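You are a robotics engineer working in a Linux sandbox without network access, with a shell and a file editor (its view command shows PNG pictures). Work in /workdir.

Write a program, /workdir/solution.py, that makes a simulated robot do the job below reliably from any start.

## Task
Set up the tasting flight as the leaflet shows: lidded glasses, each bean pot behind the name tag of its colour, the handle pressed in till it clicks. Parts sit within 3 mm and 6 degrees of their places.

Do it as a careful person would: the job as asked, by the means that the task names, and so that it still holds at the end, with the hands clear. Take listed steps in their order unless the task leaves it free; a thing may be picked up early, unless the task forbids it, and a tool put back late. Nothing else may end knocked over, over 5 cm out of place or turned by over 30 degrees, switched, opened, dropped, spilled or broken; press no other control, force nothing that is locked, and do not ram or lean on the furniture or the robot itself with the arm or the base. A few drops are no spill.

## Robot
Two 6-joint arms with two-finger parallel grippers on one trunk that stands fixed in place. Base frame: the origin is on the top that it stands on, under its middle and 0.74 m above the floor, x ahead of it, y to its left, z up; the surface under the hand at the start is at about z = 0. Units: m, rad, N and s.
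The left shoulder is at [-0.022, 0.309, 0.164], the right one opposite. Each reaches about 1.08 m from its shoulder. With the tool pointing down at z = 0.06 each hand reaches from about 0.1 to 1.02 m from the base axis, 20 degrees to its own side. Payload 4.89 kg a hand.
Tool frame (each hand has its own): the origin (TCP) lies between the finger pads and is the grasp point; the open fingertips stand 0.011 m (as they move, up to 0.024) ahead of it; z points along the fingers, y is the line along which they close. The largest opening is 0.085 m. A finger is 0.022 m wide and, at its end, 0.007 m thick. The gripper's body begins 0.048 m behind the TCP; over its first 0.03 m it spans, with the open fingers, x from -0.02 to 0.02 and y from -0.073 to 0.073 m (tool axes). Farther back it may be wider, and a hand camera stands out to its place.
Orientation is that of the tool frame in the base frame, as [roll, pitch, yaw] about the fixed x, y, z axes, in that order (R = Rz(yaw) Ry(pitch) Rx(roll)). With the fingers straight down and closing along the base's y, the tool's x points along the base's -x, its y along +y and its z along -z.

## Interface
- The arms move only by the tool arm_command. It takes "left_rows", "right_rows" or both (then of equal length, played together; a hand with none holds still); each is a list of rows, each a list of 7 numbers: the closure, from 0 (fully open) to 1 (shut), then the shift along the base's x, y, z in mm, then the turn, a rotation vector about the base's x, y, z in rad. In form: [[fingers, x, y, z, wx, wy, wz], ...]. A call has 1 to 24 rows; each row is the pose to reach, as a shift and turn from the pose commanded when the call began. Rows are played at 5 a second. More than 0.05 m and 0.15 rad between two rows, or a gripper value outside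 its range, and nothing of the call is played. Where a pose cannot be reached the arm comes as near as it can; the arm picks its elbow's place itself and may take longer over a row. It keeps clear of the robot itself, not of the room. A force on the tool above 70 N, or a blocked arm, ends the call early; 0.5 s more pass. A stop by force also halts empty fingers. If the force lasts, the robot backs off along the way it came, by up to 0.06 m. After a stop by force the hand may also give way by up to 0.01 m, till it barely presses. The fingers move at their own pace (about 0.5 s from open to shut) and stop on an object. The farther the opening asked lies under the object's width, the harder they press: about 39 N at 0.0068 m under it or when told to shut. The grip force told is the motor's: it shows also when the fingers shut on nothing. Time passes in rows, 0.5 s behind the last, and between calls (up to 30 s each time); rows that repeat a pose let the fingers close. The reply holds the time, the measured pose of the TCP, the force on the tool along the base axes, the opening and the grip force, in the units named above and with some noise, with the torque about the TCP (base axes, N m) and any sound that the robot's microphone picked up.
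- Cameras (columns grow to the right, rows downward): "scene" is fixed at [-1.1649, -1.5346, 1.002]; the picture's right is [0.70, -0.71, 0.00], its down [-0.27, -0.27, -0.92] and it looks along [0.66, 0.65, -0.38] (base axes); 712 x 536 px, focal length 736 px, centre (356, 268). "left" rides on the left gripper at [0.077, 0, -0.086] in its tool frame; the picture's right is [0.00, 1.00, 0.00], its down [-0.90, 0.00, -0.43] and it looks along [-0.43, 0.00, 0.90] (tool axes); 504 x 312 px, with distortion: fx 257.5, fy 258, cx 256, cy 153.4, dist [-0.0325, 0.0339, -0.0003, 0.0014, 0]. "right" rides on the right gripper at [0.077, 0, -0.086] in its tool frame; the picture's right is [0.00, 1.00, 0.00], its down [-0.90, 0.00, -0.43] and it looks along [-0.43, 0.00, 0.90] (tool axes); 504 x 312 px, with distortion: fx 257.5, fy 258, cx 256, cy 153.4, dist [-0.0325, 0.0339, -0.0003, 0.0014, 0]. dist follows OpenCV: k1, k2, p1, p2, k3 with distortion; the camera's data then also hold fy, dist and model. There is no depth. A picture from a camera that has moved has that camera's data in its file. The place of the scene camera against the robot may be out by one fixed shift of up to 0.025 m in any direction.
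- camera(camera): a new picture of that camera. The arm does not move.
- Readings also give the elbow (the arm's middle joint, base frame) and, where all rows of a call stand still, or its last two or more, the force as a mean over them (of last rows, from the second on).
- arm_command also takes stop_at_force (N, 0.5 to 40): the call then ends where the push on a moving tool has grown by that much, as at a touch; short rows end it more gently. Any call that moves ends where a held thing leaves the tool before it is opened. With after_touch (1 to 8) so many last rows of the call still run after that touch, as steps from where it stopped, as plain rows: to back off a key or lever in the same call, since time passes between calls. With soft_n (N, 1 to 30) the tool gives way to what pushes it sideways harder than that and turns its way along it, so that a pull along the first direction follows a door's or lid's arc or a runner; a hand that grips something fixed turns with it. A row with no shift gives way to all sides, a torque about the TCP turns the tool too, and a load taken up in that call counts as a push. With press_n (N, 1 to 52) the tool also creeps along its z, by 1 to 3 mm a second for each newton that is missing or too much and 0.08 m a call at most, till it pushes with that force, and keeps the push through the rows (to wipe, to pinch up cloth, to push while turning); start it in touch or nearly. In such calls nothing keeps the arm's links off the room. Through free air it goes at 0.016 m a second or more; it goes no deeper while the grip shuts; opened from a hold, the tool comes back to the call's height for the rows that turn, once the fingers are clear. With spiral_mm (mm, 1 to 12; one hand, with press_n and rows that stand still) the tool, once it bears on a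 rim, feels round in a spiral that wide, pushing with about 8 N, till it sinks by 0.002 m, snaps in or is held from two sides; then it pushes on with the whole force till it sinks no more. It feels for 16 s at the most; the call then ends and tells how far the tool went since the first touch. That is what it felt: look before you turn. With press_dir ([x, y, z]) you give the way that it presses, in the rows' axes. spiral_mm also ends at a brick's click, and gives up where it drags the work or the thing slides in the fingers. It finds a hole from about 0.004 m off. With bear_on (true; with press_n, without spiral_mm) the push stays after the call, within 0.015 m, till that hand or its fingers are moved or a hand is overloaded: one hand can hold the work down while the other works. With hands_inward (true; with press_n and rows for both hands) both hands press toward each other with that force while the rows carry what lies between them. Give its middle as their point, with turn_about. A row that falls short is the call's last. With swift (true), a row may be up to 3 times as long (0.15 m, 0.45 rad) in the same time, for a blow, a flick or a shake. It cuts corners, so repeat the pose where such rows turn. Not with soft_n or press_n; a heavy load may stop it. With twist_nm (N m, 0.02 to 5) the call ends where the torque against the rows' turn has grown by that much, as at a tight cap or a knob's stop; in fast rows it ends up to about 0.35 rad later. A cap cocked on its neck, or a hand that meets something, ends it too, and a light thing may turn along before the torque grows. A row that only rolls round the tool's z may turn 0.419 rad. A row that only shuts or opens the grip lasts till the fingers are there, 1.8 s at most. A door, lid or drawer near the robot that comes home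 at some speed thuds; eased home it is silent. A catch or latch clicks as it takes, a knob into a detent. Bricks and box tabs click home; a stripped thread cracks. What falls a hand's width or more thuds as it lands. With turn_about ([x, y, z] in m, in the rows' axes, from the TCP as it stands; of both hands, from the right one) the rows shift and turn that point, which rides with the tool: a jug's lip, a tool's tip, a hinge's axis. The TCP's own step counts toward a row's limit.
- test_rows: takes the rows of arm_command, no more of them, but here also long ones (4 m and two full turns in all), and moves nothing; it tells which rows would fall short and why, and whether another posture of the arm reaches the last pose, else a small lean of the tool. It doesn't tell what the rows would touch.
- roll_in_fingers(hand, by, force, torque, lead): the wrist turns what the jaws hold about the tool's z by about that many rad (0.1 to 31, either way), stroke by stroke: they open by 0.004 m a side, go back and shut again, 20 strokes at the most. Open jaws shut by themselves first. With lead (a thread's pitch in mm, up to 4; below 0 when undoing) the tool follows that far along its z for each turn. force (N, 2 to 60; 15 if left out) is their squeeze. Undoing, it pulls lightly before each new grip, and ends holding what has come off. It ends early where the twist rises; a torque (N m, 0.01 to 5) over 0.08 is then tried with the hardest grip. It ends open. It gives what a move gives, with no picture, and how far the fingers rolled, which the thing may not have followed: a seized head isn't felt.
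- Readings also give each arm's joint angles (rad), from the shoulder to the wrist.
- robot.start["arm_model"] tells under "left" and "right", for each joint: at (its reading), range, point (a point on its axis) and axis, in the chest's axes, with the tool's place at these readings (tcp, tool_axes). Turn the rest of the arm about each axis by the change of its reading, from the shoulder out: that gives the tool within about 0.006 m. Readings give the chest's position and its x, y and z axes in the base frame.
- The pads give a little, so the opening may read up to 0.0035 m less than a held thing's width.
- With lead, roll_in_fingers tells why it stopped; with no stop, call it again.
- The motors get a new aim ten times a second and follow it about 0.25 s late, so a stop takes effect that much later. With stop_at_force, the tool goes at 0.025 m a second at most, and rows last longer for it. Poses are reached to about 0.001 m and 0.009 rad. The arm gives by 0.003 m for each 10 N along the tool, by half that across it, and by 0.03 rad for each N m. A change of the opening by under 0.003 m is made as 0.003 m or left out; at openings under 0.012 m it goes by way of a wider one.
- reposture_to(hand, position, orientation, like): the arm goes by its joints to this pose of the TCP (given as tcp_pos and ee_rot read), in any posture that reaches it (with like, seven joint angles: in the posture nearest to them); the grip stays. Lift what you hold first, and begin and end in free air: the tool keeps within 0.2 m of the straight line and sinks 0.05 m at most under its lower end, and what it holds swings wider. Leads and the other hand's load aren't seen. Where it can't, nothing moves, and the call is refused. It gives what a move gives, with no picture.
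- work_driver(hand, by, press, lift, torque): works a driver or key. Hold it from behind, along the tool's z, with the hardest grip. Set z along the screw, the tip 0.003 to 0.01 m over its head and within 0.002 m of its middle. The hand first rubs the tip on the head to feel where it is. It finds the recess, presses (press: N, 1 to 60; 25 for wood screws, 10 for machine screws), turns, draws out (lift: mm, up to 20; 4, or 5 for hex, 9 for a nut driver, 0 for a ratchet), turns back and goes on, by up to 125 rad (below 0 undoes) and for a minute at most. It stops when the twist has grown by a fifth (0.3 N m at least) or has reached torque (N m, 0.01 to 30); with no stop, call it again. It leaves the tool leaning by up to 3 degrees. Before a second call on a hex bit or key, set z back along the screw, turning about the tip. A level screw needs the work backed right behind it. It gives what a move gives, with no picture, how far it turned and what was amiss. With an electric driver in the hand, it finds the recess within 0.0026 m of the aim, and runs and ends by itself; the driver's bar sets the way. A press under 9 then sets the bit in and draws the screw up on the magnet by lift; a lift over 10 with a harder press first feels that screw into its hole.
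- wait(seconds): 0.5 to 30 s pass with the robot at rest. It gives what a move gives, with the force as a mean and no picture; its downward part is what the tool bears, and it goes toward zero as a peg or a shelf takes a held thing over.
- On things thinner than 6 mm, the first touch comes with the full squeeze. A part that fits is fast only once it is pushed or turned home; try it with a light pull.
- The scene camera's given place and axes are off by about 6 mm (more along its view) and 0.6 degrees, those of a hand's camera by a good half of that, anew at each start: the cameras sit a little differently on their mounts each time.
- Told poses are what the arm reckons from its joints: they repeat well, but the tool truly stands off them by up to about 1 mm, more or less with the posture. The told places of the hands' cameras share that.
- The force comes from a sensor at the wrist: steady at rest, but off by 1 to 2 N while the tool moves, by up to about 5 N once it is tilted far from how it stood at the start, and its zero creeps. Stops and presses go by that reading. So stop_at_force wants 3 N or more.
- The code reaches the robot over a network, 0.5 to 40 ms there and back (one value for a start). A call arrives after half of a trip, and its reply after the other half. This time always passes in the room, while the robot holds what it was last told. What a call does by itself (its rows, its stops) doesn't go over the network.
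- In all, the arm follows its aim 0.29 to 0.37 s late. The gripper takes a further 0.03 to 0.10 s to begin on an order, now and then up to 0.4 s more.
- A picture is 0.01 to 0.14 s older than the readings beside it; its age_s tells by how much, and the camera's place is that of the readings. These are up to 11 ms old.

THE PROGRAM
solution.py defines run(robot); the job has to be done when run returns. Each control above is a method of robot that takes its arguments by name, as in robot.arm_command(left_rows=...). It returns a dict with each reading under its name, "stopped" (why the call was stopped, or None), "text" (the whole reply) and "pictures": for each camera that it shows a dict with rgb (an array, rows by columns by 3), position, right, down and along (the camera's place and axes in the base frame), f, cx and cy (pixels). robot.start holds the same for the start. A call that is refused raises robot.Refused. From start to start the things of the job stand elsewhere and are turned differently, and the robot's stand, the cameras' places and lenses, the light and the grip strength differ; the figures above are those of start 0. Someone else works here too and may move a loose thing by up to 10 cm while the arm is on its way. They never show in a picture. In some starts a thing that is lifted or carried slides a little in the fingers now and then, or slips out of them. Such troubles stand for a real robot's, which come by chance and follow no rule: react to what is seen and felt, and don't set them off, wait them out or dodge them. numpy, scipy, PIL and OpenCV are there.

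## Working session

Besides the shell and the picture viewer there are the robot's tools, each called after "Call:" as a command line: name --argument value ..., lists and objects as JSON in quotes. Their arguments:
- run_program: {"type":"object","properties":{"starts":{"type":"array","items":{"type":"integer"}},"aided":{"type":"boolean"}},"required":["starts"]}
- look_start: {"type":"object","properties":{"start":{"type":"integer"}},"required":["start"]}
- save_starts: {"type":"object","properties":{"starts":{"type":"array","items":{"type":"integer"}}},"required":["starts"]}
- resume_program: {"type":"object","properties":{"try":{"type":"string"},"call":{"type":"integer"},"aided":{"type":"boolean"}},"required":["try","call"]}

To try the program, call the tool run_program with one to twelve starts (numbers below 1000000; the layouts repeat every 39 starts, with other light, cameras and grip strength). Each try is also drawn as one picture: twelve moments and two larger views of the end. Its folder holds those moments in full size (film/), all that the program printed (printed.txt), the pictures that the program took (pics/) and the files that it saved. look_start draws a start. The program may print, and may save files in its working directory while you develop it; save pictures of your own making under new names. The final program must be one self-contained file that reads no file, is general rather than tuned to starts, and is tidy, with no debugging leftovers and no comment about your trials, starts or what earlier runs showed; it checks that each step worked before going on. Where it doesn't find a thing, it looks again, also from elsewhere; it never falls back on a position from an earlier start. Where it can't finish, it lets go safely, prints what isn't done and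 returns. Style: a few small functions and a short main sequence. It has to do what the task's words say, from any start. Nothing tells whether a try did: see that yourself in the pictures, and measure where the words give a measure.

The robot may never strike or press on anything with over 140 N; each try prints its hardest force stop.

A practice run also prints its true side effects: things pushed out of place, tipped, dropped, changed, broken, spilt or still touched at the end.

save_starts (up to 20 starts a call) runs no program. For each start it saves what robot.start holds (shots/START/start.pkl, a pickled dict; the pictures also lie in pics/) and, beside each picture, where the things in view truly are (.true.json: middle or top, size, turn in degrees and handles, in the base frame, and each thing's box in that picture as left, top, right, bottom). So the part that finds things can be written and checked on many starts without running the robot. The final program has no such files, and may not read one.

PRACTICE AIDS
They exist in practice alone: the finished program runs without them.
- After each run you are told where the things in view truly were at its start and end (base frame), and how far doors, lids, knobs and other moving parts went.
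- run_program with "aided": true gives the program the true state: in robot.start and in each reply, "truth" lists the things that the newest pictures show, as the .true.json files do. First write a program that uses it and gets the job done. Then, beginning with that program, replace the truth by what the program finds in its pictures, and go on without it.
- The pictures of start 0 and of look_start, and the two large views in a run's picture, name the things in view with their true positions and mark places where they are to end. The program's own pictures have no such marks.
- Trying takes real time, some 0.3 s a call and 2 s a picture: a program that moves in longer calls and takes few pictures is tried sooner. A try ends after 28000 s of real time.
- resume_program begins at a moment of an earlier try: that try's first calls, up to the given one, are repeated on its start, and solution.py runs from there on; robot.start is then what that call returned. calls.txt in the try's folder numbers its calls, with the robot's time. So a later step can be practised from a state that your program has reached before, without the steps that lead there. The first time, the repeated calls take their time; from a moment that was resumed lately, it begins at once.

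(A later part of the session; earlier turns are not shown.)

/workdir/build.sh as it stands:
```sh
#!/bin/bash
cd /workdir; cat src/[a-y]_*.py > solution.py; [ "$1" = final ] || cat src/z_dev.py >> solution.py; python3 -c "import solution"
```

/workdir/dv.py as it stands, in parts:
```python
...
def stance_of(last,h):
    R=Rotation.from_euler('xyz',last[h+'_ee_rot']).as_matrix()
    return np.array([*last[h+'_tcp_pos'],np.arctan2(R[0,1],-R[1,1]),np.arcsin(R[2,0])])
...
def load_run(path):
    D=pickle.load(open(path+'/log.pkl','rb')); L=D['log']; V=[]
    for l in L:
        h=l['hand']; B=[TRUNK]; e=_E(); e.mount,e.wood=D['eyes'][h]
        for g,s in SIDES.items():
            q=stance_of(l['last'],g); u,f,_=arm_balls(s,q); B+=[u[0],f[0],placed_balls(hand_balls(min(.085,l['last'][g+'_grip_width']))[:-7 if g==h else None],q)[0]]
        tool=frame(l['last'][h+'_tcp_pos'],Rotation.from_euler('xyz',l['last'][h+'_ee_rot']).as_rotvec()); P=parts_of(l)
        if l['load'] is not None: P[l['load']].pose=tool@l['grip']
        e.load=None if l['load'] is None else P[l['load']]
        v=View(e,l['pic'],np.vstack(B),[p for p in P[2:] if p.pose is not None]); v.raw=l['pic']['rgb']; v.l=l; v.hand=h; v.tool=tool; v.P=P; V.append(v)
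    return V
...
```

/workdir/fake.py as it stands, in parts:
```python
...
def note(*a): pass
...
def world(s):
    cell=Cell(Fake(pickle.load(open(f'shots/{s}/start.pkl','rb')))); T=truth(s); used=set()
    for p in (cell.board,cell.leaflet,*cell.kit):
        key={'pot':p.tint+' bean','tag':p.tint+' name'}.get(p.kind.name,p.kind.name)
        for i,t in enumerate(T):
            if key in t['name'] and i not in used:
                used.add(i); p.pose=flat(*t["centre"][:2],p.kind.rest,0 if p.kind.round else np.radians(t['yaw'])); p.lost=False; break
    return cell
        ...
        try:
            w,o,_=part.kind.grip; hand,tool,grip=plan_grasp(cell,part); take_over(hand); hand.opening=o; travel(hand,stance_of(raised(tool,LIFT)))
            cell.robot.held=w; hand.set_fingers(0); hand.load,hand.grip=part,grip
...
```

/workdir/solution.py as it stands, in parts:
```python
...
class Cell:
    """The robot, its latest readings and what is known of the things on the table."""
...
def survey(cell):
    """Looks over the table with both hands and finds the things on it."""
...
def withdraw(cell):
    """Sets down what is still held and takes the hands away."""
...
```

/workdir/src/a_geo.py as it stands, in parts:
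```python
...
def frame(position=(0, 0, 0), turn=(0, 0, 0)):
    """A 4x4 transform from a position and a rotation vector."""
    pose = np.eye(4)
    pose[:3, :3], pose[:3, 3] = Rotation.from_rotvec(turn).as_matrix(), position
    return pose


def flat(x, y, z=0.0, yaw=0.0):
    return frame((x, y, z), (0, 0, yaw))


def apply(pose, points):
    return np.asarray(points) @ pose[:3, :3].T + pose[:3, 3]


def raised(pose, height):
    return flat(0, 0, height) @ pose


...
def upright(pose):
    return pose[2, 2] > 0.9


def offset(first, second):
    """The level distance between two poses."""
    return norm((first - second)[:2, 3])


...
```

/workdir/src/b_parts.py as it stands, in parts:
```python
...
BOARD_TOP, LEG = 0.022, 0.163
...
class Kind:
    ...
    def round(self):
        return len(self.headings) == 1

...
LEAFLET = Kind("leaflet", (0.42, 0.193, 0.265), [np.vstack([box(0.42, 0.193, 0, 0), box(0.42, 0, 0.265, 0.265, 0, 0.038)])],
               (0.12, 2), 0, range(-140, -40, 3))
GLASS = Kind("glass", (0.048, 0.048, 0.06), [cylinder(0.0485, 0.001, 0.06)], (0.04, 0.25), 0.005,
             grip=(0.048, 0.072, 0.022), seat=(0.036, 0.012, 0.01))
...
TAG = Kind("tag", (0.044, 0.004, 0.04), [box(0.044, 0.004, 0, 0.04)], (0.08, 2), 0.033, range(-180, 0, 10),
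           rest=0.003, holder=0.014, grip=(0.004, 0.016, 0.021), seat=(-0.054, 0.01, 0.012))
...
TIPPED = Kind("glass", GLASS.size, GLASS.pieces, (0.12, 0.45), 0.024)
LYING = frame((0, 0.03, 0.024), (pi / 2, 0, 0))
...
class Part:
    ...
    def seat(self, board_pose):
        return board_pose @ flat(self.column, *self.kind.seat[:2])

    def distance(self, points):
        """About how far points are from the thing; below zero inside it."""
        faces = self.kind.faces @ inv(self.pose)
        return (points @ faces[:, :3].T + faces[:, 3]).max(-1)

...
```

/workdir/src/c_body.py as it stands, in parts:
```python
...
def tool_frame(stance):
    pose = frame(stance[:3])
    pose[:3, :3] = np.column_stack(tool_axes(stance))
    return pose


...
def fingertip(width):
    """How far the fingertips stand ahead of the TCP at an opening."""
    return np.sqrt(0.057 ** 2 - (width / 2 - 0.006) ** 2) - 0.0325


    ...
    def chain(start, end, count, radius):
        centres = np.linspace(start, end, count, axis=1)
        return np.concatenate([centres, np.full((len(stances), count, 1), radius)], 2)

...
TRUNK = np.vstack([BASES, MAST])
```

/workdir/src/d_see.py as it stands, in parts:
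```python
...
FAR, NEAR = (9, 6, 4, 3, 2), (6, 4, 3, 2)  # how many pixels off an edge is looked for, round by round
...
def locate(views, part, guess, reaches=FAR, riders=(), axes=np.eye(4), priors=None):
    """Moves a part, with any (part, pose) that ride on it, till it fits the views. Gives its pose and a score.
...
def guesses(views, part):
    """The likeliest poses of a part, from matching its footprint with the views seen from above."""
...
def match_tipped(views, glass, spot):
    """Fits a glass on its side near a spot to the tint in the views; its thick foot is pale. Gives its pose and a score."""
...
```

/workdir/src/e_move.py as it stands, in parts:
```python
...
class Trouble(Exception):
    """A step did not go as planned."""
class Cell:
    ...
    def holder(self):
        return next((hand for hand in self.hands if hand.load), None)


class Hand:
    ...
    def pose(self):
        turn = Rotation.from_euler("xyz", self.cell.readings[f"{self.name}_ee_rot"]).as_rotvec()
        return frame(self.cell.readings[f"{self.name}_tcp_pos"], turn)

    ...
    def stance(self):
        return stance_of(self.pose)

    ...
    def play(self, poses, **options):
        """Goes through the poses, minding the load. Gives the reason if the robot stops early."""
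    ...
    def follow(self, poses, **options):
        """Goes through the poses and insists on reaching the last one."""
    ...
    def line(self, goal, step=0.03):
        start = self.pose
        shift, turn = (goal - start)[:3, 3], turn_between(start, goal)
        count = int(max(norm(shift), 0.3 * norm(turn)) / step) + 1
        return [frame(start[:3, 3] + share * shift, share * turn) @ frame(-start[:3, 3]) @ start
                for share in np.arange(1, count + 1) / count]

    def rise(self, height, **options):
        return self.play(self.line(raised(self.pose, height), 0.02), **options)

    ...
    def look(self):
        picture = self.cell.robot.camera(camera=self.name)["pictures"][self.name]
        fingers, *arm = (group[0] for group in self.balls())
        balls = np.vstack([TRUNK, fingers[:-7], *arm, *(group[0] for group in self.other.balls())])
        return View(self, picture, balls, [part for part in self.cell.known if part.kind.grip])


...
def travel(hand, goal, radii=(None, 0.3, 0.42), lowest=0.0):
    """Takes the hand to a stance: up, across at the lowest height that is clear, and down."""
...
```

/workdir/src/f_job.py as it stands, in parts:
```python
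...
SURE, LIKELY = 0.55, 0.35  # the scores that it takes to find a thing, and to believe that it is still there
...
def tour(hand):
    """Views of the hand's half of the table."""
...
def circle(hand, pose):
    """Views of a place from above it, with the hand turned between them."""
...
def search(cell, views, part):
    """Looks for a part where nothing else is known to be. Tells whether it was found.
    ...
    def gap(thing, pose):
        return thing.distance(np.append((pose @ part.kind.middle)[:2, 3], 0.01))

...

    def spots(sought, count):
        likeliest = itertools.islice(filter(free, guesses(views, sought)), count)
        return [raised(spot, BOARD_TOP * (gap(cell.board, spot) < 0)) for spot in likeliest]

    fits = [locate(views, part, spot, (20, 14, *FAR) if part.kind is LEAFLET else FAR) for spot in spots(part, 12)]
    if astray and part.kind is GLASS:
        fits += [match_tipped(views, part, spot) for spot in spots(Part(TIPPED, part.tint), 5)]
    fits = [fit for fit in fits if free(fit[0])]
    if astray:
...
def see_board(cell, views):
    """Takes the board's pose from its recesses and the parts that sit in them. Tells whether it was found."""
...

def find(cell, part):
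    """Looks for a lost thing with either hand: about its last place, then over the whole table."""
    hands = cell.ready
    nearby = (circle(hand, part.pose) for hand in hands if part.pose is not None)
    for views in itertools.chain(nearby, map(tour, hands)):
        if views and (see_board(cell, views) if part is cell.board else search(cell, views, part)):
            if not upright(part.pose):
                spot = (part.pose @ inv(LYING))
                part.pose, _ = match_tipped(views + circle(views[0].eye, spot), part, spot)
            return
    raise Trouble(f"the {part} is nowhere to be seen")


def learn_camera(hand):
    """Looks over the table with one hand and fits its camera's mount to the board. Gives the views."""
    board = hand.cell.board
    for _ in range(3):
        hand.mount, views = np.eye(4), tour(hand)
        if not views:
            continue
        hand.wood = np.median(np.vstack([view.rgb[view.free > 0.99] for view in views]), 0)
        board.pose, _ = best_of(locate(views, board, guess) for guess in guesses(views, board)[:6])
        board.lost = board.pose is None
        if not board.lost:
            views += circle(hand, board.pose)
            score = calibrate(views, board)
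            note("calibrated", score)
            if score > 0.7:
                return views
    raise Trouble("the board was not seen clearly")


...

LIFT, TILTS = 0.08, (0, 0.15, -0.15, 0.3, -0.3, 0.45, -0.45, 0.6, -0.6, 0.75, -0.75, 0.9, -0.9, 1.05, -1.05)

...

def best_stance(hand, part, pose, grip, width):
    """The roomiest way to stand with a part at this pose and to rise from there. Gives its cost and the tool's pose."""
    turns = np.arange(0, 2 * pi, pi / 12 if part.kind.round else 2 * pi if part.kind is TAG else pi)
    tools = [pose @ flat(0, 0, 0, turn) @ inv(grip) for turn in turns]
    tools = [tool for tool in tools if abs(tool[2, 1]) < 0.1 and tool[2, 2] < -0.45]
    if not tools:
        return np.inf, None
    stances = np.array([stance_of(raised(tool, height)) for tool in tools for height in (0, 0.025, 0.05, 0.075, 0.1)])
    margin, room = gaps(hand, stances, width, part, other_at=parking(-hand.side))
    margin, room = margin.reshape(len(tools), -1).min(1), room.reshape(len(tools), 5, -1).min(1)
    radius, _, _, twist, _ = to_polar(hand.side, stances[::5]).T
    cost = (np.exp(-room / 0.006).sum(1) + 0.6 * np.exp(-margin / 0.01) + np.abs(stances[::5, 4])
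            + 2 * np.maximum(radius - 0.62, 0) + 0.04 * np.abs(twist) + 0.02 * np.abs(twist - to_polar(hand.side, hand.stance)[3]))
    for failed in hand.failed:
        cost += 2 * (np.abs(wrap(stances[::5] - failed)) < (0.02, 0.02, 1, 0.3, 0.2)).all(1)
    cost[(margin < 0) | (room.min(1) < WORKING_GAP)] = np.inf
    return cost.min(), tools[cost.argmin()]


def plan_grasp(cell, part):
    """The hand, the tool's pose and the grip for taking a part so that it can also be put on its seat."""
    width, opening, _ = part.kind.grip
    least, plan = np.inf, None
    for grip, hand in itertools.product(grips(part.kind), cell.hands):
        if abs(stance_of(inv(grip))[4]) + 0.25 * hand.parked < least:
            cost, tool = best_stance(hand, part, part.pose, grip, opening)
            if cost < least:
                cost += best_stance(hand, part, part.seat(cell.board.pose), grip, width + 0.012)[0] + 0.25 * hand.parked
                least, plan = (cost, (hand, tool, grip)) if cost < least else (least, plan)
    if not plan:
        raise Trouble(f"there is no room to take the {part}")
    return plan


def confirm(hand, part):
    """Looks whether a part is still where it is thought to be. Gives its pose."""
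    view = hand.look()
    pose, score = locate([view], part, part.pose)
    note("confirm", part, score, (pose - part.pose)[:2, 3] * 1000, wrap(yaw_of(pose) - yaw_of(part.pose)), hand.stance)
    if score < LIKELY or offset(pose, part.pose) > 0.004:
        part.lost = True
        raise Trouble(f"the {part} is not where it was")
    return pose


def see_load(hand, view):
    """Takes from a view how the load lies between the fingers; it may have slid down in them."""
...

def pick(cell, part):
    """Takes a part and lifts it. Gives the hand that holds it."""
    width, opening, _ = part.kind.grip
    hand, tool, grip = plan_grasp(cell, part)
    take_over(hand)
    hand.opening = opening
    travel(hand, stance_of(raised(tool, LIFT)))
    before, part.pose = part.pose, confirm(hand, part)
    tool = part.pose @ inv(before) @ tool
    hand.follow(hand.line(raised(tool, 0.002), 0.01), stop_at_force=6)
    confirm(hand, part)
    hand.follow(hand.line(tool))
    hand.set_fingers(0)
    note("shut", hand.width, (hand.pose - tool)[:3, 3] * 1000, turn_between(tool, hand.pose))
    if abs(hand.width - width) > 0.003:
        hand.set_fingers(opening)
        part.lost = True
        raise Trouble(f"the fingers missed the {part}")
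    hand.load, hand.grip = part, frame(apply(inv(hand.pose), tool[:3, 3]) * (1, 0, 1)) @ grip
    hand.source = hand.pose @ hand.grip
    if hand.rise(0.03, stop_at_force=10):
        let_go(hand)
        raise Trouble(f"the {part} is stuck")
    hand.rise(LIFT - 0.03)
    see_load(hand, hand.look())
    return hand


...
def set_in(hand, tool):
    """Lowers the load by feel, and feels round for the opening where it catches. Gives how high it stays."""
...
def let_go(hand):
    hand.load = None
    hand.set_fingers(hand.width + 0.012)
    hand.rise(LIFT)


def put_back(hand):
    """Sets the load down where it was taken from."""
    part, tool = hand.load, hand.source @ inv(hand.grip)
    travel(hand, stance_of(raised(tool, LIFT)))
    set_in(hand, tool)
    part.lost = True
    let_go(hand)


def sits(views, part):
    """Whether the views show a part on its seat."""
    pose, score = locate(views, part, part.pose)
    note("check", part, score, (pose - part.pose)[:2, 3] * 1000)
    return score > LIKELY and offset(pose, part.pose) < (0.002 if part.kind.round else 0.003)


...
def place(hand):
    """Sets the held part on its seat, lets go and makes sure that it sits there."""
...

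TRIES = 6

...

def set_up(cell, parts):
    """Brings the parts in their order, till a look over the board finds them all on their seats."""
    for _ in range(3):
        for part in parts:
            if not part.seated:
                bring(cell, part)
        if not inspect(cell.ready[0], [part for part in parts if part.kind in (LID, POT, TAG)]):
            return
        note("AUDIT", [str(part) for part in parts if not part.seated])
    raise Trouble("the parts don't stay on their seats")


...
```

```bash
cd /workdir && python3 - <<'E'
p='src/f_job.py'; s=open(p).read()
s=s.replace('''    def spots(sought, count):
        likeliest = itertools.islice(filter(free, guesses(views, sought)), count)
        return [raised(spot, BOARD_TOP * (gap(cell.board, spot) < 0)) for spot in likeliest]

    fits = [locate(views, part, spot, (20, 14, *FAR) if part.kind is LEAFLET else FAR) for spot in spots(part, 12)]
    if astray and part.kind is GLASS:
        fits += [match_tipped(views, part, spot) for spot in spots(Part(TIPPED, part.tint), 5)]
''','''    def spots(sought):
        likeliest = itertools.islice(filter(free, guesses(views, sought)), 12)
        return [raised(spot, BOARD_TOP * (gap(cell.board, spot) < 0)) for spot in likeliest]

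    fits = [locate(views, part, spot, (20, 14, *FAR) if part.kind is LEAFLET else FAR) for spot in spots(part)]
    if astray and part.kind is GLASS:
        fits += [match_tipped(views, part, spot) for spot in spots(Part(TIPPED, part.tint)) if offset(spot, part.pose) < 0.25]
''')
a=s.index('def find('); b=s.index('def learn_camera')
s=s[:a]+'''def find(cell, part):
    """Looks for a lost thing with either hand: about its last place, then over the whole table."""
    hands = cell.ready
    nearby = (circle(hand, part.pose) for hand in hands if part.pose is not None)
    for views in filter(None, itertools.chain(nearby, map(tour, hands))):
        found = see_board(cell, views) if part is cell.board else search(cell, views, part)
        if found and not upright(part.pose):
            spot = part.pose @ inv(LYING)
            part.pose, score = match_tipped(views + circle(views[0].eye, spot), part, spot)
            part.lost = score < SURE
        if not part.lost:
            return
    raise Trouble(f"the {part} is nowhere to be seen")


'''+s[b:]
a=s.index('LIFT, TILTS'); b=s.index('def best_stance')
s=s[:a]+'''LIFT = 0.08


def grips(part):
    """The ways to hold a part: its pose in the tool frame, its width between the fingers and their opening before."""
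    width, opening, tips = part.kind.grip

    def pinch(height, yaw, tilt):
        return inv(tool_frame([0, 0, height, yaw, tilt]) @ frame((0, 0, 0.008 - fingertip(width))))

    if upright(part.pose):
        for tilt, yaw in itertools.product(0.15 * np.array(sorted(range(-5, 6), key=abs)), (0, pi) if part.kind is TAG else (0,)):
            yield pinch(tips + 0.008 * np.cos(tilt) + 0.011 * abs(np.sin(tilt)), yaw, tilt), width, opening
    else:
        for tilt, side in itertools.product((0.6, 0.75, 0.9, 1.05, 1.3, 1.57, 1.85, 2.1), (1, -1)):
            yield pinch(0.035, 0, side * tilt), width, 0.06
            yield inv(frame((0, 0, 0.03), (side * pi / 2, 0, 0)) @ frame((0, 0, 0.002 - fingertip(0.06)))), 0.06, 0.075


'''+s[b:]
s=s.replace('''        for tilt, side in itertools.product((0.6, 0.75, 0.9, 1.05, 1.3, 1.57, 1.85, 2.1), (1, -1)):
            yield pinch(0.035, 0, side * tilt), width, 0.06
''','''        for side in (1, -1):
            yield from ((pinch(0.035, 0, side * tilt), width, 0.06) for tilt in (0.6, 0.75, 0.9, 1.05, 1.3, 1.57, 1.85, 2.1))
''')
a=s.index('def plan_grasp'); b=s.index('def confirm')
s=s[:a]+'''def plan_grasp(cell, part, start, goal):
    """The hand, the tool's pose and the grip for taking a part so that it can also be set down at the goal, if any."""
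    least, plan = np.inf, None
    for (grip, width, opening), hand in itertools.product(grips(part), cell.hands):
        cost, tool = best_stance(hand, part, start, grip, opening)
        if cost + 0.25 * hand.parked < least:
            cost += 0.25 * hand.parked + best_stance(hand, part, goal, grip, width + 0.012)[0]
            least, plan = (cost, (hand, tool, grip, width, opening)) if cost < least else (least, plan)
    return plan


'''+s[b:]
s=s.replace('''    """Looks whether a part is still where it is thought to be. Gives its pose."""
''','''    """Looks whether a standing part is still where it is thought to be. Gives its pose."""
    if not upright(part.pose):
        return part.pose
''')
s=s.replace('''def pick(cell, part):
    """Takes a part and lifts it. Gives the hand that holds it."""
    width, opening, _ = part.kind.grip
    hand, tool, grip = plan_grasp(cell, part)
''','''def pick(cell, part, goal):
    """Takes a part with a grip that suits its goal, and lifts it. Gives the hand that holds it."""
    plan = plan_grasp(cell, part, part.pose, goal)
    if not plan:
        raise Trouble(f"there is no room to take the {part}")
    hand, tool, grip, width, opening = plan
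''')
s=s.replace('''    hand.rise(LIFT - 0.03)
    see_load(hand, hand.look())
''','''    hand.rise(LIFT - 0.03)
    if upright(part.pose):
        see_load(hand, hand.look())
''')
a=s.index('def put_back'); b=s.index('def sits')
s=s[:a]+'''def set_down(hand, goal):
    """Sets the load down on the table or in its holder."""
    part = hand.load
    cost, tool = best_stance(hand, part, goal, hand.grip, hand.width + 0.012)
    tool = tool if cost < np.inf else goal @ inv(hand.grip)
    travel(hand, stance_of(raised(tool, LIFT)))
    hand.follow(hand.line(raised(tool, 0.03)), stop_at_force=6)
    set_in(hand, tool)
    part.lost = True
    let_go(hand)


def clearings(cell):
    """The roomiest spots on the table between the things."""
    places = [thing.pose[:3, 3] * (1, 1, 0) for thing in cell.known]
    spots = np.unique([((first + second) / 2).round(2) for first, second in itertools.combinations(places, 2)], axis=0)
    room = np.min([thing.distance(spots) for thing in cell.known] + [norm(spots, axis=1) - 0.15], 0)
    return [flat(*spot) for spot in spots[np.argsort(-room)[:12:2]]]


def stand_up(cell, glass):
    """Stands a tipped glass in a clearing. Where it lies badly for that, it is only laid there the right way round."""
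    spots = clearings(cell)
    beds = ((spot @ flat(0, 0, 0, yaw) @ LYING, spot) for spot in spots for yaw in np.arange(8) * pi / 4)
    for goal in itertools.chain(spots, (bed for bed, spot in beds if plan_grasp(cell, glass, bed, spot))):
        if plan_grasp(cell, glass, glass.pose, goal):
            note("STAND", goal[:3, 3], upright(goal))
            return set_down(pick(cell, glass, goal), goal)
    raise Trouble("there is no room to stand the glass up")


'''+s[b:]
a=s.index('TRIES = 6'); b=s.index('def set_up')
s=s[:a]+'''TRIES = 10


def bring(cell, part):
    """Puts one part on its seat, trying again after a hitch; after every second one with a new grasp."""
    for attempt in range(TRIES):
        try:
            for thing in (cell.board, part):
                if thing.lost:
                    find(cell, thing)
            if upright(part.pose) or cell.holder:
                return place(cell.holder or pick(cell, part, part.seat(cell.board.pose)))
            stand_up(cell, part)
        except Trouble as trouble:
            note("TROUBLE", part, trouble)
            with suppress(Trouble):
                if cell.holder and attempt % 2:
                    set_down(cell.holder, cell.holder.source)
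    raise Trouble(f"the {part} could not be put in place")


'''+s[b:]
s=s.replace("                put_back(hand)\n","                set_down(hand, hand.source)\n")
open(p,'w').write(s)
s=open('fake.py').read()
s=s.replace("w,o,_=part.kind.grip; hand,tool,grip=plan_grasp(cell,part);","hand,tool,grip,w,o=plan_grasp(cell,part,part.pose,part.seat(cell.board.pose));")
open('fake.py','w').write(s)
E
./build.sh; python3 fake.py 0 1 2 3; cat > t35.py <<'E'
from fake import *
import collections
rng=np.random.default_rng(0); C=collections.Counter()
Hand.look=lambda s:None; Hand.feel_down=lambda s,g:(s.play(s.line(g)),0)[1]
import fake
fake.confirm=lambda h,p:p.pose; fake.see_load=lambda *a:None
_sf=Hand.set_fingers
def sf(s,o):
    s.cell.robot.held={0.06:.048,0.075:.06,0.072:.048}[s.opening] if o==0 else 0; _sf(s,o)
Hand.set_fingers=sf
for s in range(int(sys.argv[1]),39,3):
    cell=world(s)
    for h in cell.hands: h.rise(max(0,.32-h.stance[2]))
    for h in cell.hands[::-1]: tour(h)
    for k in range(4):
        part=cell.kit[k]
        if part.pose is None: continue
        src=part.pose; seat=part.seat(cell.board.pose)
        for _ in range(200):
            c=src[:2,3]+(seat-src)[:2,3]*rng.uniform(0,1)+rng.normal(0,.05,2)
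            part.pose=flat(*c,0,rng.uniform(0,2*pi))@LYING; P=apply(part.pose,GLASS.solid)
            if all(o.distance(P).min()>0 for o in cell.known if o is not part) and (norm(P[:,None]-TRUNK[:,:3],axis=2)-TRUNK[:,3]).min()>0: break
        t=time.time(); n=0
        try:
            while not upright(part.pose) and n<4: stand_up(cell,part); part.lost=False; n+=1
            C[n]+=1; assert plan_grasp(cell,part,part.pose,seat)
        except Trouble as e: print(s,k,c,n,e)
        if time.time()-t>15: print('slow',time.time()-t)
        for h in cell.hands: h.load=None
        part.pose,part.seated,part.lost=seat,True,False
print(C)
E
time (python3 t35.py 0 & python3 t35.py 1; wait)
```

```text
0 l r r-0.15 r r r l l l l-0.15 r l r(14,4) r(23,4) r(23,4) - - 14.4 262
1 l+0.30 l+0.30 l l l l l l l l-0.15 l-0.15 l l(14,4) l(23,4) l(23,4) - - 12.9 201
2 r r-0.30(3,15) r l+0.15 l l l l l l+0.15 l+0.15 l r(14,4) r(23,4) r(23,4) - - 11.4 250
3 l r r r r r r r r r r r+0.30 r-0.30(15,3) r-0.15(24,3) r(23,4) - - 11.2 211
Counter({1: 27, 2: 21})
Counter({1: 29, 2: 22})
real	2m3.825s
user	3m46.754s
sys	0m2.379s
```

```bash
cd /workdir && cat > exp/lay.py <<'E'
def _run(robot):
    cell=Cell(robot); survey(cell); rng=np.random.default_rng(int(cell.board.pose[0,3]*1e5))
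    for g in cell.kit[:4]:
        try:
            for _ in range(30):
                goal=clearings(cell)[rng.integers(6)]@flat(0,0,0,rng.uniform(0,2*pi))@LYING
                if plan_grasp(cell,g,g.pose,goal): break
            for _ in range(3):
                try:
                    if g.lost: find(cell,g)
                    set_down(pick(cell,g,goal),goal); break
                except Trouble as e: note('SAB',e)
            note('LAID',(goal@GLASS.middle)[:2,3].round(3),round(np.degrees(np.arctan2(goal[0,2],-goal[1,2]))%360))
            bring(cell,g)
        except Trouble as e: note('FAILED',e)
    withdraw(cell)
E
./build.sh; cat exp/lay.py >> solution.py; python3 -c "import solution"
```

```text
(no output)
```

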